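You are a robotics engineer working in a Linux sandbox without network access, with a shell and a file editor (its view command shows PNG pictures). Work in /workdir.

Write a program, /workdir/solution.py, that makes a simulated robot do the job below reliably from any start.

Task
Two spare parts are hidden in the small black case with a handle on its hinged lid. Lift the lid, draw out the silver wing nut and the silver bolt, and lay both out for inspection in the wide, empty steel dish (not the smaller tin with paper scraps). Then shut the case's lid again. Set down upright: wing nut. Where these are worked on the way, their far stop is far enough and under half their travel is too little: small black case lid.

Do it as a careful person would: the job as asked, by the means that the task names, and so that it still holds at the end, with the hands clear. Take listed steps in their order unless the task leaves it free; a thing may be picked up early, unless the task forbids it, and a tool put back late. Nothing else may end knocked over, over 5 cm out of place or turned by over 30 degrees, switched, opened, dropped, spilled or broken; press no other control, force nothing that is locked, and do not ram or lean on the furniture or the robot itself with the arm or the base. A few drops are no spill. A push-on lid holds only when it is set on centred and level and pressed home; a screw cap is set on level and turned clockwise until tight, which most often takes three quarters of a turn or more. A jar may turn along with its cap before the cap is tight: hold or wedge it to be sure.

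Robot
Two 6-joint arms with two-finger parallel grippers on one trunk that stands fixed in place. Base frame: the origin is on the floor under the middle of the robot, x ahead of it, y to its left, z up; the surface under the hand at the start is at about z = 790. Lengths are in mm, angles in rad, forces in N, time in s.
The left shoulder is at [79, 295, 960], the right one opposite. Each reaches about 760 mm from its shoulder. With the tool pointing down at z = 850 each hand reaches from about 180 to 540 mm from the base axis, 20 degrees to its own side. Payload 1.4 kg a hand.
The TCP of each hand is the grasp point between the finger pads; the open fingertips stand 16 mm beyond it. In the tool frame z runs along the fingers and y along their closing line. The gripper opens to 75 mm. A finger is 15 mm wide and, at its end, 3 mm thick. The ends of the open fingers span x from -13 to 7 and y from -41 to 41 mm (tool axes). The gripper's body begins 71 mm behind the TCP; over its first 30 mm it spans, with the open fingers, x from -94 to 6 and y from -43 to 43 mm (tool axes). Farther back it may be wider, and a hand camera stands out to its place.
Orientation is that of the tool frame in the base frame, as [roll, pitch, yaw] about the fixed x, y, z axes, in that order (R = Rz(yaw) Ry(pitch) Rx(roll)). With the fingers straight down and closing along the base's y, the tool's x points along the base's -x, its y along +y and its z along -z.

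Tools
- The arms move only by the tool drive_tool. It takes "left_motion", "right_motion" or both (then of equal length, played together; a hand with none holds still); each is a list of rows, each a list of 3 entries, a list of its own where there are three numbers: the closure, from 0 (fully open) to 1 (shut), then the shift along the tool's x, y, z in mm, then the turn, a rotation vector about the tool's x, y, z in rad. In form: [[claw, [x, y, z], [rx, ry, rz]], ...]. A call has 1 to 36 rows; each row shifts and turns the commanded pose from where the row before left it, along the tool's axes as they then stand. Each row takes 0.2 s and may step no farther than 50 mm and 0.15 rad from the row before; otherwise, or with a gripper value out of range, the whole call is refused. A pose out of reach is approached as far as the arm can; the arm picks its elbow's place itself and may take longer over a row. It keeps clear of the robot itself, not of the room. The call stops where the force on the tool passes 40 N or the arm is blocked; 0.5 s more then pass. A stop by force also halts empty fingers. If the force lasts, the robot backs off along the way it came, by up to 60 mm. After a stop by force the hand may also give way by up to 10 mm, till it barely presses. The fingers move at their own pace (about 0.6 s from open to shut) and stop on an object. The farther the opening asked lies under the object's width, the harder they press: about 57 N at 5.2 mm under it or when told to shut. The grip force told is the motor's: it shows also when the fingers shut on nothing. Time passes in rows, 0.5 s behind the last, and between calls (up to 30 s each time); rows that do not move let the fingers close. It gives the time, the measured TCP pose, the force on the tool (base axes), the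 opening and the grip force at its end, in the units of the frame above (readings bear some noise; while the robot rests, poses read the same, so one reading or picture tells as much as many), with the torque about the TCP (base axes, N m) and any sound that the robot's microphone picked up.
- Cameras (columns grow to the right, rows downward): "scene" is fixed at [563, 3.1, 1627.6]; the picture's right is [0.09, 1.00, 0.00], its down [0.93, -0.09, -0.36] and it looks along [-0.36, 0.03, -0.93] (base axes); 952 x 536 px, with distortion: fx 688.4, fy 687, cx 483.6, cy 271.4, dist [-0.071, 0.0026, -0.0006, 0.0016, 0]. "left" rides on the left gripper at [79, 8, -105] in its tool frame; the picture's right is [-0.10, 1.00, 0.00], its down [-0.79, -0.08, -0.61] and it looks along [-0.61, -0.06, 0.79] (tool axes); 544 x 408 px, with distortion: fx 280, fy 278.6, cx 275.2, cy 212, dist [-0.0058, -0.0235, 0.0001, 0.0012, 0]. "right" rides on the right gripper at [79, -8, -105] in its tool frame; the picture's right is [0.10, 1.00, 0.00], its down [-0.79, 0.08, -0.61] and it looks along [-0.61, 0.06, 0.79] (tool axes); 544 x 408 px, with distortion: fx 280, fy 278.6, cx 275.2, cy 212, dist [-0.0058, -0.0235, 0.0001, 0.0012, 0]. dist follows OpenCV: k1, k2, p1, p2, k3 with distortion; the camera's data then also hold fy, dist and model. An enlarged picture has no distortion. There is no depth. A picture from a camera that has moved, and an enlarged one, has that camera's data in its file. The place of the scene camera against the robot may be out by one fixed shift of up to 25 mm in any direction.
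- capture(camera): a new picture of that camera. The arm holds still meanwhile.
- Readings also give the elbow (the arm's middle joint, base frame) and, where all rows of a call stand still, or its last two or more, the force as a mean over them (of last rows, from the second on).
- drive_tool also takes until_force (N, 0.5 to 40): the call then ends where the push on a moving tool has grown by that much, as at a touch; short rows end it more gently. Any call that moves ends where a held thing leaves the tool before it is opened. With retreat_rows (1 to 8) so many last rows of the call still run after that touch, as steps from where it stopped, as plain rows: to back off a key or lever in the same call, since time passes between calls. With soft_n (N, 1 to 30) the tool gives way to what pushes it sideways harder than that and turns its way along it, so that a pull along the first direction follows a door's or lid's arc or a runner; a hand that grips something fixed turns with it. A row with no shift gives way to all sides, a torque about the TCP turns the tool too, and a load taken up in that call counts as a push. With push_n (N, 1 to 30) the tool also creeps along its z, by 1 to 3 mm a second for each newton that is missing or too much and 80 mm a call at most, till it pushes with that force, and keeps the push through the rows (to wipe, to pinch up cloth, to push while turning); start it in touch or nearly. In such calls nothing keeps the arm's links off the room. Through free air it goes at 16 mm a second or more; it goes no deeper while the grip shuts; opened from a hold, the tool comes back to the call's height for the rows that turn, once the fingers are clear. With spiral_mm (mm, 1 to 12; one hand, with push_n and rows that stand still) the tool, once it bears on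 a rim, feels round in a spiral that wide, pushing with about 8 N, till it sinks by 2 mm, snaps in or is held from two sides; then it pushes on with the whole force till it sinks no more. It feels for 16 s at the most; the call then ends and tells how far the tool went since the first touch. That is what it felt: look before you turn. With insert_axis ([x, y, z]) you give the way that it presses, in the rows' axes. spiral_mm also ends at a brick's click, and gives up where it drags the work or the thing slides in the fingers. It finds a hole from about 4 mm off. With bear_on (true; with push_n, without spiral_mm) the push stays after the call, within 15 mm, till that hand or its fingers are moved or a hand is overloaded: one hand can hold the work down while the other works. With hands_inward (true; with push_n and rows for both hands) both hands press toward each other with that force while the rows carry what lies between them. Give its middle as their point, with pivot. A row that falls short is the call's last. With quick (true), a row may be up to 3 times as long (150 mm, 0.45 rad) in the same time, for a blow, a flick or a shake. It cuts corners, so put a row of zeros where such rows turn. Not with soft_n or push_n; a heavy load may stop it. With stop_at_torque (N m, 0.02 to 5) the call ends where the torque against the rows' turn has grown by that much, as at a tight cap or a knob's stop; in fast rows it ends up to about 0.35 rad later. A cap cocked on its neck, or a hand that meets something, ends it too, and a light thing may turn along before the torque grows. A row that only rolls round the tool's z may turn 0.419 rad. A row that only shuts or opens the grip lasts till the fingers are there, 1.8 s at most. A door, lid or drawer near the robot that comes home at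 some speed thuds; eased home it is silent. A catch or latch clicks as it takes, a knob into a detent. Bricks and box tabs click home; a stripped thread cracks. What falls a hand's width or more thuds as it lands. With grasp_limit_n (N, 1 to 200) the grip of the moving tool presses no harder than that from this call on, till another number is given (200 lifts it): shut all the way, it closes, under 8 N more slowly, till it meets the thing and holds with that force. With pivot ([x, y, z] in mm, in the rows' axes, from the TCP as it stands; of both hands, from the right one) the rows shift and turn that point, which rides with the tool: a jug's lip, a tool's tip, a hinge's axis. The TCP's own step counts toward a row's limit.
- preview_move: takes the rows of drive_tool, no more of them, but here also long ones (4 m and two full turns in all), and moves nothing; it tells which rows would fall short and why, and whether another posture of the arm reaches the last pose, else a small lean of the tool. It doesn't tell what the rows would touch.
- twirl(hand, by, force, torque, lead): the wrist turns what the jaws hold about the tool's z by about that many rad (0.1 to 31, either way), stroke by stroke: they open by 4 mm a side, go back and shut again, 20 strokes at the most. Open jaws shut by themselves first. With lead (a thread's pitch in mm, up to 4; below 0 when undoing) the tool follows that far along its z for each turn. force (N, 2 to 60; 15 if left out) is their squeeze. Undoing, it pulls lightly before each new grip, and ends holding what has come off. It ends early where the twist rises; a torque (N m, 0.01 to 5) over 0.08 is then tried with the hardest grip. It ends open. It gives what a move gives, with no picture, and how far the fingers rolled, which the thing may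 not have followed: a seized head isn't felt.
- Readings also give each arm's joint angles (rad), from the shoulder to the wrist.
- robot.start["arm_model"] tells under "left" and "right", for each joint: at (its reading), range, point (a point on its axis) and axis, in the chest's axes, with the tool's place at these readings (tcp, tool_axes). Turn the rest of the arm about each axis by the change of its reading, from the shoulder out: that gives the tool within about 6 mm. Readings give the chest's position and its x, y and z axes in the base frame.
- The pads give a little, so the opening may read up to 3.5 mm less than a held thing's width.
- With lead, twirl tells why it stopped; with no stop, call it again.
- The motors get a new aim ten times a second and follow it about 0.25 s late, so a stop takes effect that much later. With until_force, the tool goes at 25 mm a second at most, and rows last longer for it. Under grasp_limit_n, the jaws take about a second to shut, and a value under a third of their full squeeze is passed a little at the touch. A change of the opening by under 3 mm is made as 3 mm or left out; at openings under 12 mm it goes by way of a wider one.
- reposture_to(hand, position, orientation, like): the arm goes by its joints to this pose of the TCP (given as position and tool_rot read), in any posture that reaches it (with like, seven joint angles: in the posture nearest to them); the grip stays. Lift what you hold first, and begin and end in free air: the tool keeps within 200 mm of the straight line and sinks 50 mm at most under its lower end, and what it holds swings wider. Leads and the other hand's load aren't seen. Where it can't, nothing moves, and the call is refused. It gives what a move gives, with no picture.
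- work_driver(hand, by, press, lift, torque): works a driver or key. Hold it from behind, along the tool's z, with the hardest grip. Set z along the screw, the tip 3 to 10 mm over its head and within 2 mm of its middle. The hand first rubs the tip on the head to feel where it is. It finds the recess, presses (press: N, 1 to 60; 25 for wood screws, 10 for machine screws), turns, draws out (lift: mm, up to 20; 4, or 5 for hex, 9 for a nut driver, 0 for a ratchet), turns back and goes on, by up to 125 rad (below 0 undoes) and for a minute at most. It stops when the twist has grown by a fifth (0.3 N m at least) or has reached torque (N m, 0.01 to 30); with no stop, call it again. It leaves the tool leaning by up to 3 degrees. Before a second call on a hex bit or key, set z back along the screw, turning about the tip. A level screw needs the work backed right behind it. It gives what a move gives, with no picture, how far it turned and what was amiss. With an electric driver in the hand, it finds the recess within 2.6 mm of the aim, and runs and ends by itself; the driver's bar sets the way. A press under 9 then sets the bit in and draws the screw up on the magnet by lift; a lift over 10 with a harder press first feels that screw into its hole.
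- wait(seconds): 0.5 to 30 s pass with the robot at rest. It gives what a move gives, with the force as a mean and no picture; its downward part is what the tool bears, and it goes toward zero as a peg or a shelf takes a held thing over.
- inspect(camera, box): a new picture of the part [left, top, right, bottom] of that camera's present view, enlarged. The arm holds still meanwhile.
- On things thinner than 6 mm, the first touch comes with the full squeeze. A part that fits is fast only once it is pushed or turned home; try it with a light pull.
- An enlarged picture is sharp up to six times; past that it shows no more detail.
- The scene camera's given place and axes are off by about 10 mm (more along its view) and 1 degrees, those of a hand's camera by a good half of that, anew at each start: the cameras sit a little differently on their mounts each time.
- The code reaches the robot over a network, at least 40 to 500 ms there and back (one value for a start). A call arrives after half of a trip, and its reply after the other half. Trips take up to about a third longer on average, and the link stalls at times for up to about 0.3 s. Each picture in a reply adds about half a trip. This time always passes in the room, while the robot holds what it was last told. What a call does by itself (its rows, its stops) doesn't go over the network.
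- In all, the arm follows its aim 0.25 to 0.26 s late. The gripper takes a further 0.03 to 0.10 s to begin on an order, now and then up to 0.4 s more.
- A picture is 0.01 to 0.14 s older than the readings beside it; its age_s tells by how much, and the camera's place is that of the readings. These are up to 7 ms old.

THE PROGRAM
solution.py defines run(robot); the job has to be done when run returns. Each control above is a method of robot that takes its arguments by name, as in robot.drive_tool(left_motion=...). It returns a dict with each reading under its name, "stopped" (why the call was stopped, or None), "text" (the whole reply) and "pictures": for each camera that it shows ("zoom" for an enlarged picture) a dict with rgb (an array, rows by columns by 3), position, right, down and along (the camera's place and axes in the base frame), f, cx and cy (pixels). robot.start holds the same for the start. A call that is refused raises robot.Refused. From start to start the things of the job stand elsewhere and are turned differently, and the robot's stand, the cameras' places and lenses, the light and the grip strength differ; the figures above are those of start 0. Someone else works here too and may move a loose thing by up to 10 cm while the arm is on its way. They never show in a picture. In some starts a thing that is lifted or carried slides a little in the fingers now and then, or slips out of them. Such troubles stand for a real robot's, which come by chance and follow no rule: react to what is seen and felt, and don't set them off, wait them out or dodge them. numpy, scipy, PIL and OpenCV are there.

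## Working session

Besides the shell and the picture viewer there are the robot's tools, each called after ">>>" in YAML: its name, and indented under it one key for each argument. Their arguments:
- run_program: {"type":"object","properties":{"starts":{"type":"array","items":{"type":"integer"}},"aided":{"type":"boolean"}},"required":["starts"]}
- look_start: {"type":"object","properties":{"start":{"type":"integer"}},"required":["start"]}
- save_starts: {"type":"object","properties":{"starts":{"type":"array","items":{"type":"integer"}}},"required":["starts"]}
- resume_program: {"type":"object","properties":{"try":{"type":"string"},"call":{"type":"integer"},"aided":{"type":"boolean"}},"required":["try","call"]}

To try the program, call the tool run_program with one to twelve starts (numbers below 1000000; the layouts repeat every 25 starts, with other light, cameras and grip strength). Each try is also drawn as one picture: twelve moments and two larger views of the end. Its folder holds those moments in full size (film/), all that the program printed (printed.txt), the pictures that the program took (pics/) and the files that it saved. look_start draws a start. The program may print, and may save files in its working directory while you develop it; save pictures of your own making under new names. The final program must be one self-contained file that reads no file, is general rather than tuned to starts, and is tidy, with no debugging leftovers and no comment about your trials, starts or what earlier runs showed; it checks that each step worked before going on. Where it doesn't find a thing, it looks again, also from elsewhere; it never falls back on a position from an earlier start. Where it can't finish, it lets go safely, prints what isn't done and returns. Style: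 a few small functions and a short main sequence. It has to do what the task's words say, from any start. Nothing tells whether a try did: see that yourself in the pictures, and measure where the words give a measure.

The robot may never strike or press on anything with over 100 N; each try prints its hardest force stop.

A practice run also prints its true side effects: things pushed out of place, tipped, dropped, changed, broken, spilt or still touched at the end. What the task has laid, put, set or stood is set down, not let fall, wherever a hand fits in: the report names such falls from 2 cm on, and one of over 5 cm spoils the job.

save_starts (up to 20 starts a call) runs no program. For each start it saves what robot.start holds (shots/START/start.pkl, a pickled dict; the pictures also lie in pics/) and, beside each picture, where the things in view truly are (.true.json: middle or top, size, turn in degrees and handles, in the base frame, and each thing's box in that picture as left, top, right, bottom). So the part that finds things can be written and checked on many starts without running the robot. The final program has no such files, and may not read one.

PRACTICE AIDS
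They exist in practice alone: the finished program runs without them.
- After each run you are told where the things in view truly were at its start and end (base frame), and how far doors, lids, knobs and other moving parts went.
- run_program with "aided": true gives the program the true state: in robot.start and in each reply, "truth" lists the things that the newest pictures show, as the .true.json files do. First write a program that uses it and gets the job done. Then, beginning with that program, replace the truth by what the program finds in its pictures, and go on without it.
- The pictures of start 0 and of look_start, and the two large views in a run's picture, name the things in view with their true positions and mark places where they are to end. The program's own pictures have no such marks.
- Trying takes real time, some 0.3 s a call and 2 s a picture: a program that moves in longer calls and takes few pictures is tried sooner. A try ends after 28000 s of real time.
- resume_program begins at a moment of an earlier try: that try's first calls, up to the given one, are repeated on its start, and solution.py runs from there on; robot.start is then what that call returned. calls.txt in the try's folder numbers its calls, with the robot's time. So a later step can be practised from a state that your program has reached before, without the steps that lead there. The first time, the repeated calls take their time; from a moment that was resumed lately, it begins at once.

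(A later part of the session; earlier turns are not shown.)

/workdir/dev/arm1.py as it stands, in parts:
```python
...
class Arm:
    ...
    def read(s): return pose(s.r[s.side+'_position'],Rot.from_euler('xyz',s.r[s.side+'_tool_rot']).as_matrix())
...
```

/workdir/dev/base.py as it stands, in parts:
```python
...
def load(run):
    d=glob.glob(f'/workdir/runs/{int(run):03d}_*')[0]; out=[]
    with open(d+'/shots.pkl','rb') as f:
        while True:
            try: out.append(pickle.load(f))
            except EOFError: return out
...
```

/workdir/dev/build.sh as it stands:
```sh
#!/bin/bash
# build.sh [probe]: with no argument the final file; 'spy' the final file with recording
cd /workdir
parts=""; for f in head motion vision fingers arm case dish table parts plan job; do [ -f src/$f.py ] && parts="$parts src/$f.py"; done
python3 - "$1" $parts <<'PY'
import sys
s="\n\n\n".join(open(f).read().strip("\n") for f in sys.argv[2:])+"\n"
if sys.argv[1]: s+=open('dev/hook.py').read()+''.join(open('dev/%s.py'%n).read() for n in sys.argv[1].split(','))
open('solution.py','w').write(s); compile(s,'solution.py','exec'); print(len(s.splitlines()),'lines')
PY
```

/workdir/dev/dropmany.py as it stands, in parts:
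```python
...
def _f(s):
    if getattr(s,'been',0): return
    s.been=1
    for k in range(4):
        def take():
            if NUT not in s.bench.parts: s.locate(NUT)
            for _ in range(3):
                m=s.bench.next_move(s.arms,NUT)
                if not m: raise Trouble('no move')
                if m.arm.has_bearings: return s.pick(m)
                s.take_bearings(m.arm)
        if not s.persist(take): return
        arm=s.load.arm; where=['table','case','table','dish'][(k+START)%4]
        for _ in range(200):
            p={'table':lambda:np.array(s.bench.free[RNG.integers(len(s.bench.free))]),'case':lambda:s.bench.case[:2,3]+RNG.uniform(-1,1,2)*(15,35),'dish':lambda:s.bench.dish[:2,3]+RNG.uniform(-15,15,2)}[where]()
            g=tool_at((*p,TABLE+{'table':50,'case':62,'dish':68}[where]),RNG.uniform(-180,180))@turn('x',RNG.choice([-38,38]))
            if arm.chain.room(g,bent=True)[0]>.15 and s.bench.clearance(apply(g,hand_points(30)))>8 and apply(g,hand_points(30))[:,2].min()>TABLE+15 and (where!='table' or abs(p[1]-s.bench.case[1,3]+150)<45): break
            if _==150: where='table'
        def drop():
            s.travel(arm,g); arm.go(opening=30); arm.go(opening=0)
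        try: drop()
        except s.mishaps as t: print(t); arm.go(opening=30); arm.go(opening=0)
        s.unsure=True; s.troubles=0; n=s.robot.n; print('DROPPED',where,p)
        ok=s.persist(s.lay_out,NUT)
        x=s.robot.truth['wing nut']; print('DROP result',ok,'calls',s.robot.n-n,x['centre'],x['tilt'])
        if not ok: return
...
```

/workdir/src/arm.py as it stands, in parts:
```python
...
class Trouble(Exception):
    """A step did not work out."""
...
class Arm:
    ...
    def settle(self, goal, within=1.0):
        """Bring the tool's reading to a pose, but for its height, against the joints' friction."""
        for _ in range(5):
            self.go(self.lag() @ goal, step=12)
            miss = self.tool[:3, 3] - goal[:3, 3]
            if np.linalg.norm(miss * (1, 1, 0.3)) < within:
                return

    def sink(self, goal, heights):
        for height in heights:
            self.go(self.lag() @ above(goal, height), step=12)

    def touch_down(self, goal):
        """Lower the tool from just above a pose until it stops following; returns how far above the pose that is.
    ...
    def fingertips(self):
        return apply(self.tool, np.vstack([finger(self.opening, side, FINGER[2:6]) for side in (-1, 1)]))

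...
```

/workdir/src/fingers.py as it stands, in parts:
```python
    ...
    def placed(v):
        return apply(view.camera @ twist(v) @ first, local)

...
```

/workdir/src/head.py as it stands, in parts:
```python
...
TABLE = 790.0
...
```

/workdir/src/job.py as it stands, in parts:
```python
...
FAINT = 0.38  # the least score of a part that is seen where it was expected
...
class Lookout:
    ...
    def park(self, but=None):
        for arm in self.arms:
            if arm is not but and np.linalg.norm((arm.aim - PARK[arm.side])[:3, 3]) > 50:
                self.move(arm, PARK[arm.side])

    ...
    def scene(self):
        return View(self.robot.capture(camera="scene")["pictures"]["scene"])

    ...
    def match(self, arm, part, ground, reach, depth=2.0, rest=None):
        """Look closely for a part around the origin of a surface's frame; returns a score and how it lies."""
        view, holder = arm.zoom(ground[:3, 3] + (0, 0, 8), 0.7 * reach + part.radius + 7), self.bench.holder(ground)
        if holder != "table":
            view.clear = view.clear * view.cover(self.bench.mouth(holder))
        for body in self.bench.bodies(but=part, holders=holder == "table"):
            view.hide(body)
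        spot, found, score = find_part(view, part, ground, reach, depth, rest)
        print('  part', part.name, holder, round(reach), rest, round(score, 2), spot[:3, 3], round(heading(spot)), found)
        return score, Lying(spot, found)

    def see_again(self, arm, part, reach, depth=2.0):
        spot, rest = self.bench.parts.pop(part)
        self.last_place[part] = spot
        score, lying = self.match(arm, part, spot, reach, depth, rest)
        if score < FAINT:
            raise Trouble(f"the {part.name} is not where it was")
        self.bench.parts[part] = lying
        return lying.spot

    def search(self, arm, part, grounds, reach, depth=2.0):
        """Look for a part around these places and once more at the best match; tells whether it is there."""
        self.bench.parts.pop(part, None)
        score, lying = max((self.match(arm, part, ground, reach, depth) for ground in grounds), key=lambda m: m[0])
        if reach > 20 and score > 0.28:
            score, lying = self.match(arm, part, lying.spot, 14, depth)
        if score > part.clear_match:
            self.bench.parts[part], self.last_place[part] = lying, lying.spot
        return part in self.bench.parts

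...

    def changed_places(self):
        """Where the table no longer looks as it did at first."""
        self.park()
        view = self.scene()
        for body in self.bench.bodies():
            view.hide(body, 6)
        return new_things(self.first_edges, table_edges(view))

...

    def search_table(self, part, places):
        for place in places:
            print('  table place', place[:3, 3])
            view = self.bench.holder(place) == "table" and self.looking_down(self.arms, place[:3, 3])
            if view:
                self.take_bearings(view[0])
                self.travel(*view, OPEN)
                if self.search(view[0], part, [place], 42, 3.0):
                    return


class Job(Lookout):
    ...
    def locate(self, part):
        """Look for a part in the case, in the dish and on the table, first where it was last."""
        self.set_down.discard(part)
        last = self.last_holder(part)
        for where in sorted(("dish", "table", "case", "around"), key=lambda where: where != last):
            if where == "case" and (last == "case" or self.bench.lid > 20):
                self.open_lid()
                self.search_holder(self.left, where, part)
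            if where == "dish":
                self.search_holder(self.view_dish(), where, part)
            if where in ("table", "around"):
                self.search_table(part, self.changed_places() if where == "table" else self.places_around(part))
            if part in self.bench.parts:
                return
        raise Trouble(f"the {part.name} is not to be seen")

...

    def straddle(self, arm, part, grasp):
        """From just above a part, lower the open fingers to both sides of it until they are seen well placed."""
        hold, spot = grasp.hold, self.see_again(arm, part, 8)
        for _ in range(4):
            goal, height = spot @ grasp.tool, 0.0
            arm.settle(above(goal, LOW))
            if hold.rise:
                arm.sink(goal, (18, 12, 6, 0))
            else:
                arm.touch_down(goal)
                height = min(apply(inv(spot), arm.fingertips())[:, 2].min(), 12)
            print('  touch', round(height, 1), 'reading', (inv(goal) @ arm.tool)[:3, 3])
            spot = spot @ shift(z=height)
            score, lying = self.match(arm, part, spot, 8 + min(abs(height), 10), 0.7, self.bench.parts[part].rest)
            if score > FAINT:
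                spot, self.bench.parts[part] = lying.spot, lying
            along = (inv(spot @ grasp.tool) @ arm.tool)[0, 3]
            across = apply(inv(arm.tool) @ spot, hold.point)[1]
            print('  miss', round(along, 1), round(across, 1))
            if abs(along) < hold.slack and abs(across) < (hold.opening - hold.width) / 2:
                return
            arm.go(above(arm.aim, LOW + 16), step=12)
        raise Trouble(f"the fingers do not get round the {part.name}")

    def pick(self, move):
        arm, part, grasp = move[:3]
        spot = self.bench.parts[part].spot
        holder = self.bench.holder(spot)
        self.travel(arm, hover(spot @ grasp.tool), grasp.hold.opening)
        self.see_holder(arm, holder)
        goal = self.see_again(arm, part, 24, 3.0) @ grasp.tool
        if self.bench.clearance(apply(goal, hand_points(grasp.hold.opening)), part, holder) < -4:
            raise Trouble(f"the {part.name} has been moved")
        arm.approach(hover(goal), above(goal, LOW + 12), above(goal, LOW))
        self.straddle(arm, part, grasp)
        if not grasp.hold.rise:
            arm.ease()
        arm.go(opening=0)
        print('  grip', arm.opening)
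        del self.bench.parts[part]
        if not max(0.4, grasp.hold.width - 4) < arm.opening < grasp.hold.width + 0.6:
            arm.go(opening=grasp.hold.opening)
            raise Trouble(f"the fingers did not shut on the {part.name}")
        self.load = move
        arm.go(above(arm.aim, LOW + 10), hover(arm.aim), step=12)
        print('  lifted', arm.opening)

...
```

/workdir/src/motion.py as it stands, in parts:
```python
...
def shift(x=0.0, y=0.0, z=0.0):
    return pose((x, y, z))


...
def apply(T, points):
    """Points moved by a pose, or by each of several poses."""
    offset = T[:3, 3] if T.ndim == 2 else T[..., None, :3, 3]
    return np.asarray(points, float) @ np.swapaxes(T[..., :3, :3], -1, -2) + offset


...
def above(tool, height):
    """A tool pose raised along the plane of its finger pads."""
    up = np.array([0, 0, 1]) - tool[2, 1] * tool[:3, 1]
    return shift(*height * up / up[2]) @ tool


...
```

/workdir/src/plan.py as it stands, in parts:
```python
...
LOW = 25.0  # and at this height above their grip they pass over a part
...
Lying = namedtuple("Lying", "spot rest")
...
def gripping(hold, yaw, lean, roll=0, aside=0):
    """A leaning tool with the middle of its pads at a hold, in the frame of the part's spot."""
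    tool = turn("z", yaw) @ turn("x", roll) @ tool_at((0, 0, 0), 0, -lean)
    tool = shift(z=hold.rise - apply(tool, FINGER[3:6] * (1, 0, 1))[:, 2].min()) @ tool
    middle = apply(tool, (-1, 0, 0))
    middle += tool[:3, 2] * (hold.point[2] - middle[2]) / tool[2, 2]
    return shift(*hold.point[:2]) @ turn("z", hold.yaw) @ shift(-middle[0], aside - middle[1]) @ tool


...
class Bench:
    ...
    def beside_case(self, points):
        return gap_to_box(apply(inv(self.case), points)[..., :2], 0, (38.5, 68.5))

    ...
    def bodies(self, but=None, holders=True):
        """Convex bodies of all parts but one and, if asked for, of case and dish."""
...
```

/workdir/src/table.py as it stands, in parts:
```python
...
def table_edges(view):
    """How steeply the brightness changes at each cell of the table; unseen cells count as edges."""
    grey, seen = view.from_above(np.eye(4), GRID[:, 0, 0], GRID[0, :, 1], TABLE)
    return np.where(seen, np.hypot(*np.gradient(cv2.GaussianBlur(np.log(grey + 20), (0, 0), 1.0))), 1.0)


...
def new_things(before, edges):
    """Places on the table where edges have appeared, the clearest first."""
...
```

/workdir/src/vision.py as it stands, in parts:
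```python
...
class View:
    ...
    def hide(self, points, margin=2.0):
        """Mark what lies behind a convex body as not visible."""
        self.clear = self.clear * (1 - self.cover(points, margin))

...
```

```bash
cd /workdir && grep -v "^  table\|descent\|^> view\|^> survey\|^> locate\|  case \|  dish \|part bolt" runs/041_start62/log.txt | sed "s/('bolt', [^)]*), //; s/, ('bolt', [^)]*)//" | cut -c1-170 | sed -n '40,175p'
```

```text
> place  call 98
  touched 0.5 [-0.3 -0.6 -0.5] 11.6
  part wing nut dish 18 None 0.67 [392.3 -43.5 805.7] -140 0
   truth [('wing nut', [364.0, -52.0, 814.0], 40.0, 0, [804.0, 823.0])]
DROP result True calls 58 [364.0, -52.0, 814.0] 0
> pick wing nut call 118
  part wing nut dish 24 0 0.74 [385.7 -45.  803.6] -144 0
  part wing nut dish 8 0 0.64 [385.2 -44.5 803. ] -144 0
  touch -0.3 reading [-1.4  0.1  0.3]
  part wing nut dish 8 0 0.58 [384.7 -46.  802.5] -144 0
  miss -2.8 -1.0
  grip 11.4
  lifted 11.4
   truth [('wing nut', [358.0, -57.0, 857.0], 40.0, 2, [847.0, 867.0])]
DROPPED dish [408.9 -73. ]
  part wing nut dish 54 None 0.75 [417.4 -99.4 803.5] -153 1
  part wing nut dish 14 None 0.73 [417.2 -99.7 803.6] -154 1
LOCATED ('dish', [-58.0, -260.0, 14.0], -154, 1) truth [ -48. -261.    2.] 30.0 90
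grasp wing nut right (0, 0, 6) [-175.9   15.     1.1] [380.  60.] 1
> pick wing nut call 153
  part wing nut dish 24 1 0.73 [ 418.4 -100.5  805.4] -154 1
  part wing nut dish 8 1 0.69 [ 416.6 -101.1  805.3] -154 1
  touch -2.3 reading [ 0.3 -0.2  1.1]
  part wing nut dish 10 1 0.64 [ 417.9 -101.4  803. ] -156 1
  miss 0.7 -3.6
  grip 10.0
  lifted 10.0
   truth [('wing nut', [395.0, -111.0, 851.0], 29.0, 87, [843.0, 858.0])]
> place  call 178
  touched -1.6 [0.4 0.  1.6] 9.8
  part wing nut table 18 None 0.6 [381.2  59.8 789.9] -21 1
   truth [('wing nut', [369.0, 60.0, 796.0], 162.0, 90, [790.0, 802.0])]
grasp wing nut left (0, 10, 6) [180.  32.  90.] [419.5 -56.4] 0
grasp wing nut left (0, 10, 6) [180.   5. -90.] [380.  80.] 1
> pick wing nut call 197
  part wing nut table 24 1 0.66 [394.7  62.4 791.9] -19 1
  part wing nut table 8 1 0.71 [396.   61.7 792.5] -19 1
  touch -1.4 reading [ 0.2 -0.6  1.1]
  part wing nut table 9 1 0.72 [397.6  61.7 791.1] -19 1
  miss 0.5 -0.7
  grip 36.2
  lifted 36.2
   truth [('wing nut', [363.0, 63.0, 852.0], 164.0, 89, [844.0, 859.0])]
> place  call 217
  touched 1.3 [-0.1  0.7 -1.3] 36.2
  part wing nut table 18 None 0.61 [376.2  78.1 790.8] 143 2
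   truth [('wing nut', [343.0, 65.0, 795.0], -37.0, 114, [786.0, 805.0])]
grasp wing nut left (0, 0, 6) [180.   5.  -0.] [380. 160.] 2
> pick wing nut call 232
  part wing nut table 24 2 0.68 [375.9  78.8 791.4] 143 2
  part wing nut table 8 2 0.64 [377.   76.6 791. ] 143 2
  touch 1.1 reading [-0.1 -0.3 -1.3]
  part wing nut table 9 2 0.57 [376.5  75.4 791.8] 143 2
  miss 0.2 -0.8
  grip 10.0
  lifted 10.0
   truth [('wing nut', [339.0, 71.0, 848.0], -37.0, 90, [840.0, 855.0])]
> place  call 252
  touched 3.3 [-0.5 -0.7 -3.3] 9.8
  part wing nut table 18 None 0.65 [376.7 158.8 789.8] 139 2
   truth [('wing nut', [345.0, 149.0, 795.0], -40.0, 114, [786.0, 805.0])]
grasp wing nut left (0, 9.5, 3) [-180.  -33.  -90.] [380.  60.] 0
> pick wing nut call 266
  part wing nut table 24 2 0.65 [381.5 160.7 791.8] 139 2
  part wing nut table 8 2 0.59 [381.9 160.4 793.6] 140 2
  touch 2.0 reading [ 1.8 -1.8 -1.9]
  part wing nut table 10 2 0.67 [382.9 158.6 795.7] 139 2
  miss 1.2 3.9
  grip 0.0
   truth [('wing nut', [388.0, 174.0, 795.0], 123.0, 114, [786.0, 805.0])]
Trouble: the fingers did not shut on the wing nut.
  part wing nut table 42 None 0.07 [123.7 488.5 790. ] 107 0
  part wing nut table 42 None 0.69 [408.4 180.  790.5] -57 2
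  part wing nut table 14 None 0.69 [408.1 180.4 791.4] -57 2
LOCATED ('table', [-67.0, 20.0, 1.0], -57, 2) truth [-63.  24. -13.] 123.0 114
grasp wing nut left (0, 0, 6) [165.5  14.5 176.3] [380. 260.] 2
> pick wing nut call 297
  part wing nut table 24 2 0.72 [410.7 179.4 791. ] -58 2
  part wing nut table 8 2 0.68 [413.5 179.4 789.5] -55 2
  touch 0.2 reading [-1.4  1.5 -3.9]
  part wing nut table 8 2 0.74 [413.9 179.4 789.6] -55 2
  miss -1.2 1.9
  grip 7.6
   truth [('wing nut', [391.0, 177.0, 795.0], 126.0, 114, [786.0, 805.0])]
Trouble: the fingers did not shut on the wing nut.
  part wing nut table 42 None 0.08 [187.2 480.4 789.8] 90 2
  part wing nut table 42 None 0.65 [410.3 180.4 790.1] -54 2
  part wing nut table 14 None 0.68 [410.1 180.5 790. ] -54 2
LOCATED ('table', [-65.0, 20.0, -0.0], -54, 2) truth [-60.  27. -13.] 126.0 114
grasp wing nut left (0, 0, 6) [164.6  24.2 173.6] [380. 260.] 2
> pick wing nut call 331
  part wing nut table 24 2 0.71 [413.3 182.5 789.7] -52 2
  part wing nut table 8 2 0.67 [414.9 183.3 789.1] -52 2
  touch -1.4 reading [-2.1  0.4 -2.1]
  part wing nut table 9 2 0.73 [416.8 180.8 787.2] -53 2
  miss -0.1 -0.8
  grip 7.6
   truth [('wing nut', [393.0, 176.0, 797.0], 125.0, 90, [787.0, 806.0])]
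Trouble: the fingers did not shut on the wing nut.
  part wing nut table 42 None 0.1 [149.4 475.2 790.2] 81 2
  part wing nut table 42 None 0.57 [412.6 178.6 789.8] -52 1
  part wing nut table 14 None 0.6 [411.8 180.2 790.5] -56 1
LOCATED ('table', [-63.0, 20.0, 0.0], -56, 1) truth [-58.  26. -11.] 125.0 90
grasp wing nut left (0, 0, 6) [164.6  24.2 173.6] [380.  60.] 1
> pick wing nut call 361
  part wing nut table 24 1 0.57 [414.7 180.9 790.1] -56 1
  part wing nut table 8 1 0.54 [414.4 183.  790.8] -49 1
  touch -3.2 reading [-0.  -0.6 -1.1]
  part wing nut table 11 1 0.63 [418.7 179.7 787.5] -49 1
  miss 3.4 4.1
  touch 0.2 reading [-1.2 -0.  -4.3]
  part wing nut table 8 1 0.57 [418.2 180.  788. ] -50 1
  miss -1.5 3.1
  grip 7.6
   truth [('wing nut', [393.0, 174.0, 796.0], 128.0, 90, [790.0, 802.0])]
Trouble: the fingers did not shut on the wing nut.
  part wing nut table 42 None 0.07 [124.6 479.9 790. ] 82 0
  part wing nut table 42 None 0.7 [413.  177.7 788.9] -52 1
  part wing nut table 14 None 0.7 [412.9 178.  788.9] -52 1
LOCATED ('table', [-62.0, 18.0, -1.0], -52, 1) truth [-58.  24. -12.] 128.0 90
grasp wing nut left (0, 0, 6) [164.6  24.2 173.6] [380.  60.] 1
> pick wing nut call 407
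  part wing nut table 24 1 0.58 [419.7 176.7 784.5] -53 1
  part wing nut table 8 1 0.58 [420.4 174.9 784.6] -55 1
  touch 2.8 reading [-2.5  0.6 -6.6]
  part wing nut table 11 1 0.56 [418.8 176.4 787. ] -52 1
  miss -3.1 2.6
  touch 0.3 reading [-1.6  1.3 -3.9]
  part wing nut table 8 1 0.59 [418.6 177.  787.2] -54 1
  miss -2.4 2.1
  grip 7.6
   truth [('wing nut', [393.0, 176.0, 795.0], 126.0, 114, [786.0, 805.0])]
Trouble: the fingers did not shut on the wing nut.
  part wing nut table 42 None 0.09 [189.3 480.9 790. ] 101 2
  part wing nut table 42 None 0.66 [413.8 180.3 790.1] -54 2
  part wing nut table 14 None 0.68 [413.5 180.3 790.3] -54 2
```

```bash
cd /workdir && cat src/fingers.py; grep -v "^  table\|descent\|^> view\|^> survey\|^> locate\|  dish \|part bolt" runs/041_start61/log.txt | sed "s/('bolt', [^)]*), //; s/, ('bolt', [^)]*)//" | cut -c1-170 | sed -n '30,200p' | grep -v "^  case\|None 0\.[0-4]"
```

```text
# ---------------------------------------------------------------- the hand in its own picture

# A finger's outline as its camera sees it: x, y outward from the pad, z (tool frame).
FINGER = np.array([[6.5, 21.2, -44.5], [6.5, 7.8, -12.5], [6.5, 2.5, 16], [6.5, 0.2, 16], [-3.5, 0.2, 16],
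                   [-8.5, 0.2, 12.5], [-17.4, 0.3, 1.2], [-29.5, 1, -11.2], [-40.7, 1.8, -24.5]])
TIP = 16.0


def finger(opening, side, points=FINGER):
    return (points + [0, opening / 2, 0]) * [1, side, 1]


def hide_hand(view, opening):
    root = np.r_[FINGER[:2], FINGER[6:], [[6.5, 0, -60], [6.5, 30, -64], [-70, 0, -60], [-70, 28, -60]]]
    for side in (-1, 1):
        view.hide(apply(view.tool, finger(opening, side, FINGER[1:7])), 1.5)
        view.hide(apply(view.tool, finger(opening, side, root)), 1.5)
    view.hide(apply(view.tool, [[x, y, z] for x in (-20, 15) for y in (-70, 70) for z in (-90, -64)]))


def step_score(view, pixels, normals, gap):
    """Evidence for an outline: how much of it is lighter just outside than just inside."""
    light, dark = (sample(view.grey, pixels + k * gap * normals) for k in (1, -1))
    seen = np.minimum(*(sample(view.clear, pixels + k * gap * normals) for k in (1, -1))) > 0.99
    step = np.clip(np.log((light + 10) / (dark + 10)) / 0.7, -1, 1)
    return ((step - 0.25) * seen).sum(-1)


def fit_mount(view, opening):
    """The hand camera's true pose in the tool frame, from the outline of the fingers."""
    lines = [along_line(view, apply(view.tool, finger(opening, side)[::-side]), 3.0) for side in (-1, 1)]
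    points, normals = (np.vstack(part) for part in zip(*lines))
    local = apply(inv(view.camera), points)
    tries = np.mgrid[-14:15:2, -14:15:2, -20:21:4].reshape(3, -1).T
    pixels = view.project(apply(view.camera, local + tries[:, None]))
    first = shift(*tries[step_score(view, pixels, normals, 3).argmax()])

    def placed(v):
        return apply(view.camera @ twist(v) @ first, local)

    v, share = fit_edges(view, lambda v: (placed, normals), [6, 6, 6, 0.01, 0.01, 0.01], (6, 4, 2, 2))
    return inv(view.tool) @ view.camera @ inv(twist(v) @ first), share
LOCATED ('case', [-9.0, -32.0, 4.0], 177, 1) truth [ -7. -36.  -8.] -2.0 90
grasp wing nut left (0, 0, 6) [-175.6   24.9    1.9] [ 380. -100.] 1
> pick wing nut call 70
  part wing nut case 24 1 0.59 [440.2  54.1 792.4] 173 1
  part wing nut case 8 1 0.38 [441.5  53.  791.7] 176 1
   truth [('wing nut', [445.0, 64.0, 800.0], -2.0, 90, [794.0, 806.0])]
Trouble: the wing nut is not where it was.
  part wing nut case 32 None 0.76 [431.7  53.4 793.9] 178 1
  part wing nut case 14 None 0.76 [431.4  53.9 793.9] 178 1
LOCATED ('case', [-9.0, -32.0, 4.0], 178, 1) truth [ -7. -36.  -8.] -2.0 90
grasp wing nut left (0, 0, 6) [180.  25.  -0.] [ 380. -100.] 1
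> pick wing nut call 88
  part wing nut case 24 1 0.58 [436.1  53.6 793.3] 176 1
  part wing nut case 8 1 0.38 [438.4  54.1 792.7] 174 1
   truth [('wing nut', [445.0, 64.0, 800.0], -2.0, 90, [794.0, 806.0])]
Trouble: the wing nut is not where it was.
  part wing nut case 32 None 0.76 [430.9  51.9 793.8] 177 1
  part wing nut case 14 None 0.76 [431.   52.1 793.7] 178 1
LOCATED ('case', [-9.0, -32.0, 4.0], 178, 1) truth [ -7. -36.  -8.] -2.0 90
grasp wing nut left (0, 0, 6) [-175.6   24.9    1.9] [ 380. -100.] 1
> pick wing nut call 106
  part wing nut case 24 1 0.56 [438.5  53.1 792.8] 173 1
  part wing nut case 8 1 0.4 [438.2  53.1 793.1] 174 1
  touch 1.4 reading [-1.4 -0.3 -2.2]
  part wing nut case 9 1 0.27 [451.7  61.  793.9] 170 1
  miss -0.8 0.2
  grip 7.5
   truth [('wing nut', [446.0, 65.0, 800.0], -4.0, 90, [794.0, 806.0])]
Trouble: the fingers did not shut on the wing nut.
  part wing nut case 32 None 0.73 [433.3  55.  793.6] 174 1
  part wing nut case 14 None 0.74 [433.3  55.1 793.4] 175 1
LOCATED ('case', [-9.0, -29.0, 3.0], 175, 1) truth [ -8. -34.  -8.] -5.0 90
grasp wing nut left (0, 0, 6) [180.  25.  -0.] [ 380. -100.] 1
> pick wing nut call 136
  part wing nut case 24 1 0.63 [440.1  55.2 791.3] 171 1
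  part wing nut case 8 1 0.38 [442.   55.4 791.2] 170 1
   truth [('wing nut', [446.0, 65.0, 800.0], -5.0, 90, [794.0, 806.0])]
Trouble: the wing nut is not where it was.
  part wing nut case 32 None 0.74 [433.3  55.1 793.6] 174 1
  part wing nut case 14 None 0.75 [433.2  55.1 793.3] 175 1
LOCATED ('case', [-9.0, -29.0, 3.0], 175, 1) truth [ -8. -34.  -8.] -5.0 90
grasp wing nut left (0, 0, 6) [180.  25.  -0.] [ 380. -100.] 1
> pick wing nut call 154
  part wing nut case 24 1 0.56 [443.3  54.8 790.4] 166 1
  part wing nut case 8 1 0.33 [445.6  55.  789.8] 165 1
   truth [('wing nut', [446.0, 65.0, 800.0], -5.0, 90, [794.0, 806.0])]
Trouble: the wing nut is not where it was.
  part wing nut case 32 None 0.7 [432.7  55.4 794. ] 175 1
  part wing nut case 14 None 0.73 [432.7  55.4 793.8] 174 1
LOCATED ('case', [-9.0, -29.0, 4.0], 174, 1) truth [ -8. -34.  -8.] -5.0 90
grasp wing nut left (0, 0, 6) [180.  25.  -0.] [ 380. -100.] 1
> pick wing nut call 172
  part wing nut case 24 1 0.61 [439.   55.1 792.8] 169 1
  part wing nut case 8 1 0.37 [441.6  56.9 792.2] 162 1
   truth [('wing nut', [446.0, 65.0, 800.0], -5.0, 90, [794.0, 806.0])]
Trouble: the wing nut is not where it was.
  part wing nut case 32 None 0.73 [433.6  55.5 793.9] 174 1
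  part wing nut case 14 None 0.76 [433.6  55.6 793.6] 174 1
LOCATED ('case', [-9.0, -29.0, 4.0], 174, 1) truth [ -8. -34.  -8.] -5.0 90
grasp wing nut left (0, 0, 6) [180.  25.  -0.] [ 380. -100.] 1
> pick wing nut call 190
  part wing nut case 24 1 0.57 [438.   55.4 794.3] 171 1
  part wing nut case 8 1 0.38 [438.5  55.4 794.6] 174 1
  touch -0.1 reading [-0.  -0.1  0.1]
  part wing nut case 8 1 0.25 [445.8  63.2 794.2] 164 1
  miss -0.1 0.0
  grip 10.7
  lifted 10.4
   truth [('wing nut', [442.0, 68.0, 844.0], -11.0, 93, [837.0, 852.0])]
> place  call 214
  touched 1.7 [-1.2 -0.  -1.4] 10.4
  part wing nut table 18 None 0.69 [380.4 -97.6 788.9] 93 1
   truth [('wing nut', [384.0, -85.0, 796.0], -84.0, 90, [790.0, 802.0])]
grasp wing nut left (0, 10, 6) [180.  32.  90.] [380. -60.] 0
> pick wing nut call 229
  part wing nut table 24 1 0.6 [381.9 -98.3 789.4] 97 1
  part wing nut table 8 1 0.68 [379.3 -99.3 791.8] 94 1
  touch -0.0 reading [ 0.1  0.2 -0. ]
  part wing nut table 8 1 0.73 [379.1 -99.4 791.7] 94 1
  miss -0.1 -0.3
  grip 36.4
  lifted 36.4
   truth [('wing nut', [382.0, -81.0, 842.0], -85.0, 89, [834.0, 849.0])]
> place  call 254
  touched 1.9 [ 1.9 -0.  -1. ] 36.4
  part wing nut table 18 None 0.7 [379.5 -58.6 789.6] 117 0
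   truth [('wing nut', [387.0, -45.0, 800.0], 119.0, 0, [790.0, 809.0])]
grasp wing nut right (0, 0, 5) [180.   5. 180.] [ 402.  -260.3] 0
grasp wing nut right (0, 0, 5) [180.   5. 180.] [ 403.  -260.2] 0
> pick wing nut call 272
  part wing nut table 24 0 0.6 [382.9 -72.2 789.1] 118 0
  part wing nut table 8 0 0.48 [387.1 -72.2 790. ] 115 0
  touch 2.2 reading [-0.3  1.4 -2.4]
  part wing nut table 10 0 0.54 [388.3 -70.4 792.1] 114 0
  miss 1.1 -3.4
  grip 11.4
  lifted 11.4
   truth [('wing nut', [386.0, -46.0, 850.0], 118.0, 1, [840.0, 860.0])]
> place  call 294
  touched 3.3 [-0.1 -0.1 -3.3] 11.4
  part wing nut dish 18 None 0.73 [ 407.3 -259.2  803.2] -179 0
   truth [('wing nut', [413.0, -248.0, 814.0], 2.0, 0, [804.0, 823.0])]
DROP result True calls 250 [413.0, -248.0, 814.0] 0
> pick wing nut call 309
  part wing nut dish 24 0 0.73 [ 406.8 -258.2  802.3] -180 0
  part wing nut dish 8 0 0.78 [ 408.7 -258.1  802. ] -180 0
  touch 1.3 reading [ 0.4 -0.  -1.4]
  part wing nut dish 9 0 0.73 [ 409.6 -258.3  803.1] -179 0
  miss 1.3 -0.2
  grip 11.7
  lifted 11.7
   truth [('wing nut', [411.0, -248.0, 856.0], 2.0, 1, [846.0, 865.0])]
DROPPED table [380. -60.]
  part wing nut table 42 None 0.67 [377.2 -84.3 789.5] -176 1
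  part wing nut table 14 None 0.7 [377.1 -84.3 789.2] -175 1
LOCATED ('table', [-65.0, -169.0, -1.0], -175, 1) truth [ -70. -161.  -12.] 6.0 90
grasp wing nut right (0, 10, 6) [180.   5.  90.] [ 420. -100.] 1
> pick wing nut call 341
  part wing nut table 24 1 0.65 [ 397.5 -107.8  790.5] -173 1
  part wing nut table 8 1 0.03 [385.6 -97.6 790.5] -162 1
   truth [('wing nut', [440.0, -138.0, 795.0], 14.0, 114, [786.0, 805.0])]
Trouble: the wing nut is not where it was.
  part wing nut table 42 None 0.6 [ 429.1 -154.9  789.2] -168 2
  part wing nut table 14 None 0.64 [ 429.4 -155.   788.3] -167 2
LOCATED ('table', [-13.0, -239.0, -2.0], -167, 2) truth [ -14. -237.  -13.] 14.0 114
grasp wing nut right (0, 0, 6) [-165.9   -4.9   -1.2] [ 380. -100.] 2
> pick wing nut call 356
  part wing nut table 24 2 0.72 [ 437.5 -157.   789.8] -168 2
  part wing nut table 8 2 0.71 [ 442.5 -156.1  790.4] -167 2
   [call 372 LAG right [ -2.1  -9.2 -14.2] rot 1.4 at [ 440.6 -145.8  816.5] q [0.464, 0.983, 0.0, 1.077, 1.199, 1.78, 0.255]]
   [call 373 LAG right [ -2.1 -11.7 -16.5] rot 2.0 at [ 440.6 -146.1  816.3] q [0.461, 0.976, 0.0, 1.091, 1.187, 1.772, 0.25]]
  touch 6.9 reading [  0.4  -0.2 -10.5]
  part wing nut table 15 2 0.64 [ 439.5 -155.2  797.2] -168 2
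  miss -2.8 -5.5
  grip 7.5
   truth [('wing nut', [444.0, -139.0, 796.0], 19.0, 90, [790.0, 802.0])]
Trouble: the fingers did not shut on the wing nut.
  part wing nut case 14 None 0.5 [407.2  29.1 794.7] -45 2
LOCATED ('case', [-35.0, -55.0, 5.0], -45, 2) truth [ -10. -238.  -12.] 19.0 90
Trouble: no hand can take the wing nut where it lies.
LOCATED ('case', [-35.0, -55.0, 5.0], -46, 2) truth [ -10. -238.  -12.] 19.0 90
```

```bash
cd /workdir && python3 - <<'E'
p='src/plan.py'; s=open(p).read()
s=s.replace("    middle = apply(tool, (-1, 0, 0))\n","    middle = apply(tool, (min(-1, lean / 6), 0, 0))\n")
s=s.replace('"""A leaning tool with the middle of its pads at a hold, in the frame of the part\'s spot."""','"""A leaning tool with the lowest part of its pads at a hold, in the frame of the part\'s spot."""')
open(p,'w').write(s)
p='src/job.py'; s=open(p).read()
s=s.replace("if not max(0.4, grasp.hold.width - 4) < arm.opening < grasp.hold.width + 0.6:","if not grasp.hold.width / 2 - 0.8 < arm.opening < grasp.hold.width + 0.6:")
old=s[s.index("    def see_again("):s.index("    def search(self")]
new='''    def see_again(self, arm, part, spot, reach, depth=2.0):
        """Correct where a part lies by a close look around a spot; tells whether it was seen there."""
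        score, lying = self.match(arm, part, spot, reach, depth, self.bench.parts[part].rest)
        self.bench.parts[part] = lying if score > FAINT else Lying(spot, lying.rest)
        self.last_place[part] = self.bench.parts[part].spot
        return score > FAINT

'''
s=s.replace(old,new)
old=s[s.index("    def straddle("):s.index("            along = (inv(spot")]
new='''    def straddle(self, arm, part, grasp):
        """From just above a part, lower the open fingers to both sides of it until they are seen well placed."""
        hold, parts = grasp.hold, self.bench.parts
        self.see_again(arm, part, parts[part].spot, 8)
        for _ in range(4):
            goal, height = parts[part].spot @ grasp.tool, 0.0
            arm.settle(above(goal, LOW))
            if hold.rise:
                arm.sink(goal, (18, 12, 6, 0))
            else:
                arm.touch_down(goal)
                height = min(apply(inv(parts[part].spot), arm.fingertips())[:, 2].min(), 12)
            print('  touch', round(height, 1), 'reading', (inv(goal) @ arm.tool)[:3, 3])
            self.see_again(arm, part, parts[part].spot @ shift(z=height), 8 + min(abs(height), 10), 0.7)
            spot = parts[part].spot
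'''
s=s.replace(old,new)
s=s.replace('''        goal = self.see_again(arm, part, 24, 3.0) @ grasp.tool
''','''        if not self.see_again(arm, part, self.bench.parts[part].spot, 24, 3.0):
            del self.bench.parts[part]
            raise Trouble(f"the {part.name} is not where it was")
        goal = self.bench.parts[part].spot @ grasp.tool
''')
s=s.replace('''        return score, Lying(spot, found)
''','''        in_wall = holder == "case" and self.bench.beside_case(apply(spot @ part.rests[found], part.points)).max() > 7
        return 0 if in_wall else score, Lying(spot, found)
''')
old=s[s.index("    def changed_places("):s.index("    def search_table(")]
new='''    def likely_places(self, part):
        """The place where a part was last, then those where the table no longer looks as it did at first."""
        yield self.places_around(part)[0]
        self.park()
        view = self.scene()
        for body in self.bench.bodies():
            view.hide(body, 6)
        yield from new_things(self.first_edges, table_edges(view))

    def places_around(self, part):
        """Places on the table at and all round the one where a part was last, the nearest first."""
        last = self.last_place.get(part, self.bench.case)[:2, 3]
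        return [shift(*last + way, TABLE) for way in sorted(product((0, -80, 80), repeat=2), key=np.linalg.norm)]

'''
s=s.replace(old,new)
s=s.replace('self.changed_places() if where == "table" else self.places_around(part))','self.likely_places(part) if where == "table" else self.places_around(part)[1:])')
open(p,'w').write(s)
E
sed -i 's/RNG.choice(\[-38,38\])/RNG.choice([-52,52])/' dev/dropmany.py; dev/build.sh spy,dropmany; cd dev; cat sh.py; python3 - <<'E'
import pickle
f=open('../runs/041_start62/shots.pkl','rb'); i=0
while True:
    try: s=pickle.load(f)
    except EOFError: break
    if 260<s['call']<296: print(i,s['call'],s['cam'],s['tag'])
    i+=1
E
```

```text
1685 lines
from base import *
# sh.py run_dir idx cols width
def loadd(d):
    out=[]
    with open('/workdir/runs/'+d+'/shots.pkl','rb') as f:
        while True:
            try: out.append(pickle.load(f))
            except EOFError: return out
if __name__=='__main__':
    S=loadd(sys.argv[1]); idx=eval(sys.argv[2]) if sys.argv[2]!='all' else range(len(S))
    mont([label(S[i]['pic']['rgb'][...,::-1].copy(),f"{i} c{S[i]['call']} {S[i]['tag']}") for i in idx if i<len(S)],'m.png',int(sys.argv[3]),int(sys.argv[4])); print(len(S))
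55 266 left place 
56 268 left pick wing nut
57 272 left pick wing nut
58 283 left pick wing nut
59 289 scene survey 
60 290 scene locate wing nut
61 292 left view_case 
62 294 left view_case 
```

```bash
cd /workdir/dev && python3 sh.py 041_start62 "[56,57,58,59]" 2 700
```

```text
125
```

View /workdir/dev/m.png

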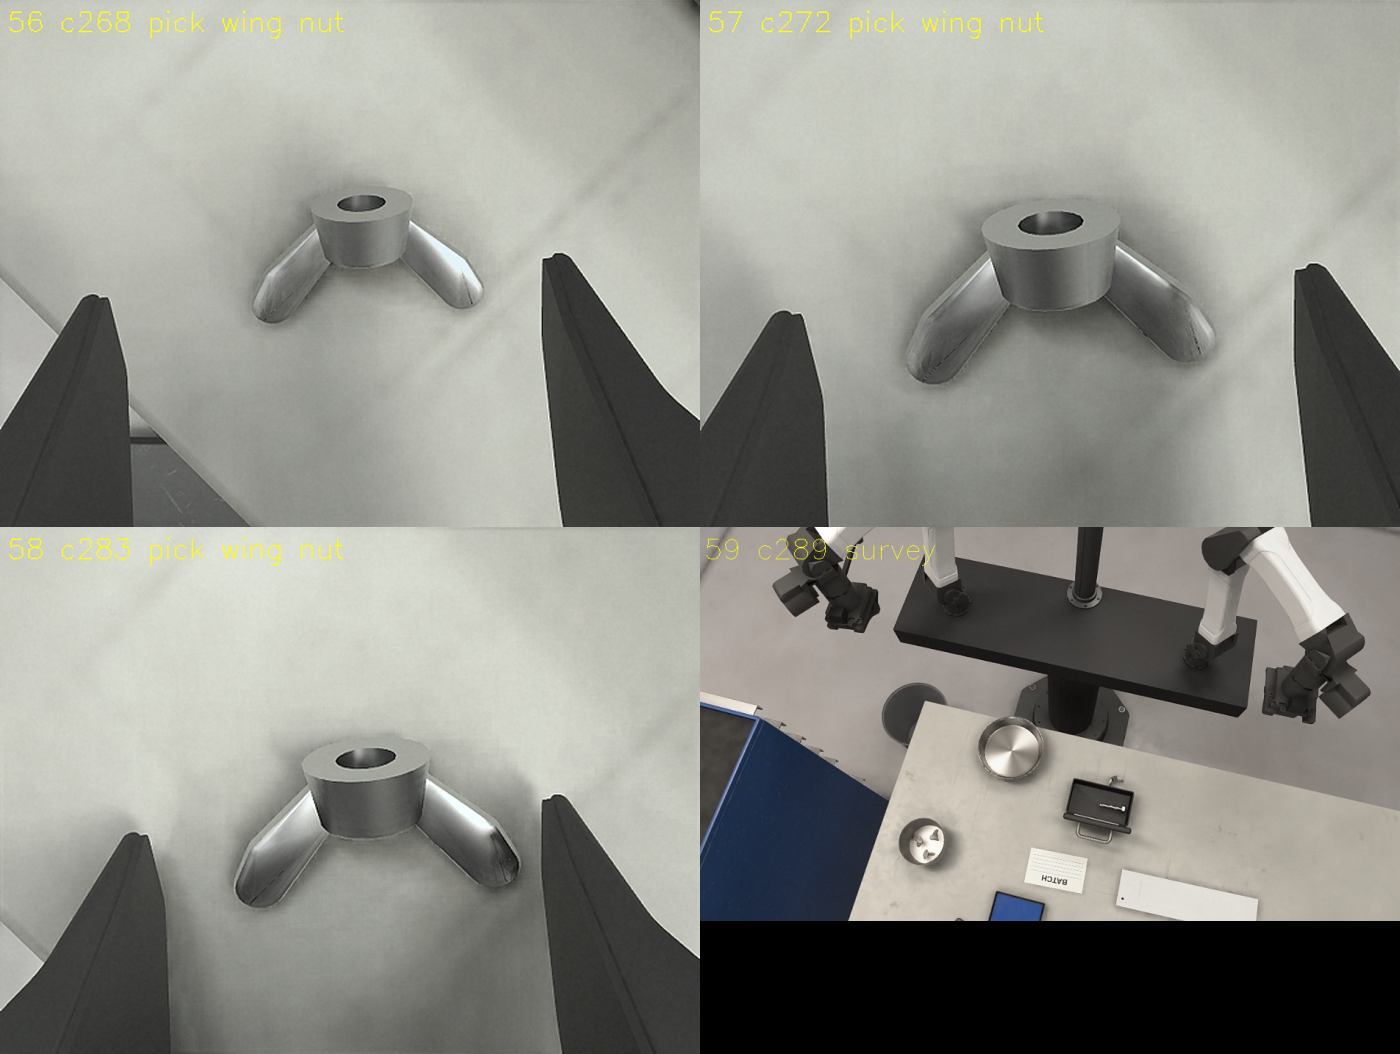

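>>> run_program:
  starts: [33,60,62]
  aided: true

```text
start 33: the program ran to its end; ended at 951 s after 609 calls; force stops 0; side effects: none; picture: runs/042_start33/film.png
truly, at the start (base frame, mm): small black case lid middle [401.0, 100.0, 835.0], turned to -0.0 degrees (shut 0.0, open 100.0); screw dish top [320.0, -167.0, 804.0], turned 153.0 degrees; steel parts dish middle [320.0, -167.0, 811.0], turned 153.0 degrees; small black case middle [400.0, 100.0, 808.0], turned -90.0 degrees; short white plate middle [565.0, 330.0, 795.0], turned 1.0 degrees; batch card middle [565.0, 40.0, 791.0], turned -87.0 degrees; scrap tin middle [580.0, -250.0, 820.0], turned -90.0 degrees
truly, at the end (base frame, mm): small black case lid middle [460.0, 101.0, 865.0], turned to 100.0 degrees (shut 0.0, open 100.0); wing nut middle [316.0, -191.0, 814.0], turned -162.0 degrees; screw dish top [320.0, -167.0, 804.0], turned 154.0 degrees; bolt middle [403.0, 130.0, 803.0], turned -89.0 degrees; steel parts dish middle [320.0, -167.0, 811.0], turned 154.0 degrees; short white plate middle [565.0, 330.0, 795.0], turned 1.0 degrees
truly, parts that move: small black case lid turns from 0 (shut) to 100 (open) degrees: -0 at the start, -0 to 100 on the way, 100 at the end; start button slides from 0 (shut) to 5 (open) mm: -0 at the start, -0 to -0 on the way, -0 at the end; stop button slides from 0 (shut) to 5 (open) mm: -0 at the start, -0 to -0 on the way, -0 at the end; jog button slides from 0 (shut) to 5 (open) mm: -0 at the start, -0 to -0 on the way, -0 at the end; count reset button slides from 0 (shut) to 5 (open) mm: -0 at the start, -0 to -0 on the way, -0 at the end
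LOCATED ('case', [-2.0, -35.0, 4.0], 86, 0) truth [ -1. -35.  -4.] -90.0 0
DROPPED case [379.9  45.7]
LOCATED ('case', [-9.0, -17.0, 4.0], 107, 0) truth [ -7. -19.  -4.] -69.0 0
Trouble: the wing nut is not where it was.
LOCATED ('case', [9.0, -42.0, 3.0], -72, 0) truth [ 12. -42.  -4.] -68.0 0
DROP result True calls 71 [319.0, -190.0, 814.0] 0
DROPPED table [380. -60.]
LOCATED ('table', [9.0, -143.0, -2.0], -166, 1) truth [  13. -151.  -12.] 11.0 90
DROP result True calls 45 [319.0, -189.0, 814.0] 0
DROPPED dish [ 312.  -189.1]
LOCATED ('dish', [-55.0, -285.0, 13.0], -150, 2) truth [ -48. -294.    1.] 26.0 114
DROP result True calls 125 [320.0, -189.0, 814.0] 0
DROPPED table [340. -40.]
LOCATED ('table', [-73.0, -142.0, 2.0], 105, 2) truth [ -75. -144.  -13.] -78.0 114
Trouble: the fingers did not shut on the wing nut.
LOCATED ('table', [-67.0, -80.0, 2.0], -82, 1) truth [-63. -75. -12.] 100.0 90
Trouble: the right arm was stopped: stopped in row 6 (right hand): the held thing left the tool; the commanded pose is now the measured one.
LOCATED ('table', [31.0, -170.0, 0.0], 22, 2) truth [  38. -169.  -13.] 20.0 114
Trouble: the right arm was stopped: stopped in row 1 (right hand): the held thing left the tool; the commanded pose is now the measured one.
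Trouble: the wing nut is not where it was.
LOCATED ('table', [-66.0, -171.0, -0.0], -75, 0) truth [ -66. -171.   -8.] -81.0 0
DROP result True calls 243 [316.0, -191.0, 814.0] 0
Not done: the bolt is not laid out in the dish; the lid is not shut.
cpu 250

start 60: the program ran to its end; ended at 559 s after 419 calls; force stops 0; side effects: none; picture: runs/042_start60/film.png
truly, at the start (base frame, mm): small black case lid middle [401.0, 150.0, 835.0], turned to -0.0 degrees (shut 0.0, open 100.0); screw dish top [366.0, -109.0, 804.0], turned 158.0 degrees; steel parts dish middle [366.0, -109.0, 811.0], turned 158.0 degrees; small black case middle [400.0, 150.0, 808.0], turned -90.0 degrees; short white plate middle [565.0, 380.0, 795.0], turned 1.0 degrees; liner paper wad middle [560.0, -191.0, 801.0]; batch card middle [565.0, 90.0, 791.0], turned -87.0 degrees; scrap tin middle [580.0, -200.0, 820.0], turned -90.0 degrees; liner paper wad middle [578.0, -220.0, 803.0]; liner paper wad middle [599.0, -193.0, 799.0]
truly, at the end (base frame, mm): small black case lid middle [464.0, 152.0, 865.0], turned to 100.0 degrees (shut 0.0, open 100.0); wing nut middle [351.0, -85.0, 814.0], turned -120.0 degrees; screw dish top [366.0, -109.0, 804.0], turned 158.0 degrees; bolt middle [404.0, 179.0, 803.0], turned -91.0 degrees; small black case middle [408.0, 150.0, 808.0], turned -88.0 degrees; short white plate middle [565.0, 380.0, 795.0], turned 1.0 degrees; steel parts dish middle [366.0, -109.0, 811.0], turned 158.0 degrees
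truly, parts that move: small black case lid turns from 0 (shut) to 100 (open) degrees: -0 at the start, -0 to 100 on the way, 100 at the end; start button slides from 0 (shut) to 5 (open) mm: -0 at the start, -0 to -0 on the way, -0 at the end; count reset button slides from 0 (shut) to 5 (open) mm: -0 at the start, -0 to -0 on the way, -0 at the end
LOCATED ('case', [1.0, -35.0, 5.0], 91, 0) truth [  0. -35.  -4.] -89.0 0
DROPPED table [340.  40.]
LOCATED ('table', [-45.0, -105.0, 2.0], -68, 0) truth [ -39. -100.   -8.] -69.0 0
DROP result True calls 51 [347.0, -84.0, 814.0] 0
DROPPED case [397.3 151.5]
LOCATED ('case', [14.0, 22.0, 4.0], -69, 0) truth [15. 22. -4.] -70.0 0
DROP result True calls 56 [346.0, -88.0, 814.0] 0
DROPPED table [440.   0.]
LOCATED ('table', [45.0, -136.0, 2.0], -82, 0) truth [  49. -133.   -8.] 97.0 0
DROP result True calls 45 [348.0, -94.0, 814.0] 0
DROPPED dish [ 369.9 -120.6]
LOCATED ('dish', [-28.0, -264.0, 14.0], 126, 2) truth [ -31. -264.    1.] -52.0 114
DROP result True calls 126 [351.0, -85.0, 814.0] 0
Not done: the bolt is not laid out in the dish; the lid is not shut.
cpu 127

start 62: the program ran to its end; ended at 1020 s after 402 calls; force stops 0; side effects: wing nut on the floor; wing nut was dropped, not set down; picture: runs/042_start62/film.png
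truly, at the start (base frame, mm): small black case lid middle [451.0, 150.0, 835.0], turned to -0.0 degrees (shut 0.0, open 100.0); screw dish top [377.0, -75.0, 804.0], turned 12.0 degrees; steel parts dish middle [377.0, -75.0, 811.0], turned 12.0 degrees; small black case middle [450.0, 150.0, 808.0], turned -90.0 degrees; short white plate middle [615.0, 380.0, 795.0], turned 1.0 degrees; batch card middle [615.0, 90.0, 791.0], turned -87.0 degrees; liner paper wad middle [610.0, -191.0, 801.0]; scrap tin middle [630.0, -200.0, 820.0], turned -90.0 degrees; liner paper wad middle [628.0, -220.0, 803.0]; liner paper wad middle [649.0, -193.0, 799.0]
truly, at the end (base frame, mm): small black case lid middle [507.0, 150.0, 865.0], turned to 100.0 degrees (shut 0.0, open 100.0); screw dish top [377.0, -75.0, 804.0], turned 12.0 degrees; bolt middle [451.0, 180.0, 803.0], turned -90.0 degrees
truly, parts that move: small black case lid turns from 0 (shut) to 100 (open) degrees: -0 at the start, -0 to 100 on the way, 100 at the end
LOCATED ('case', [-0.0, -35.0, 3.0], 90, 0) truth [  0. -35.  -4.] -90.0 0
DROPPED table [420.  40.]
LOCATED ('table', [-69.0, -103.0, 5.0], -2, 2) truth [ -71. -101.  -13.] -2.0 114
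Trouble: the left arm was stopped: stopped in row 1 (left hand): the held thing left the tool; the commanded pose is now the measured one.
   [call 85 heard: thud, thud, thud, thud]
Trouble: the wing nut is not where it was.
LOCATED None truth [  95. 1102. -798.] 118.0 0
Trouble: the wing nut is not to be seen.
LOCATED None truth [  95. 1102. -798.] 118.0 0
Trouble: the wing nut is not to be seen.
LOCATED None truth [  95. 1102. -798.] 118.0 0
Trouble: the wing nut is not to be seen.
LOCATED None truth [  95. 1102. -798.] 118.0 0
Trouble: the wing nut is not to be seen.
LOCATED None truth [  95. 1102. -798.] 118.0 0
Trouble: the wing nut is not to be seen.
LOCATED None truth [  95. 1102. -798.] 118.0 0
Trouble: the wing nut is not to be seen.
DROP result False calls 347 [546.0, 1252.0, 10.0] 0
Not done: the wing nut is not laid out in the dish; the bolt is not laid out in the dish; the lid is not shut.
cpu 475
```

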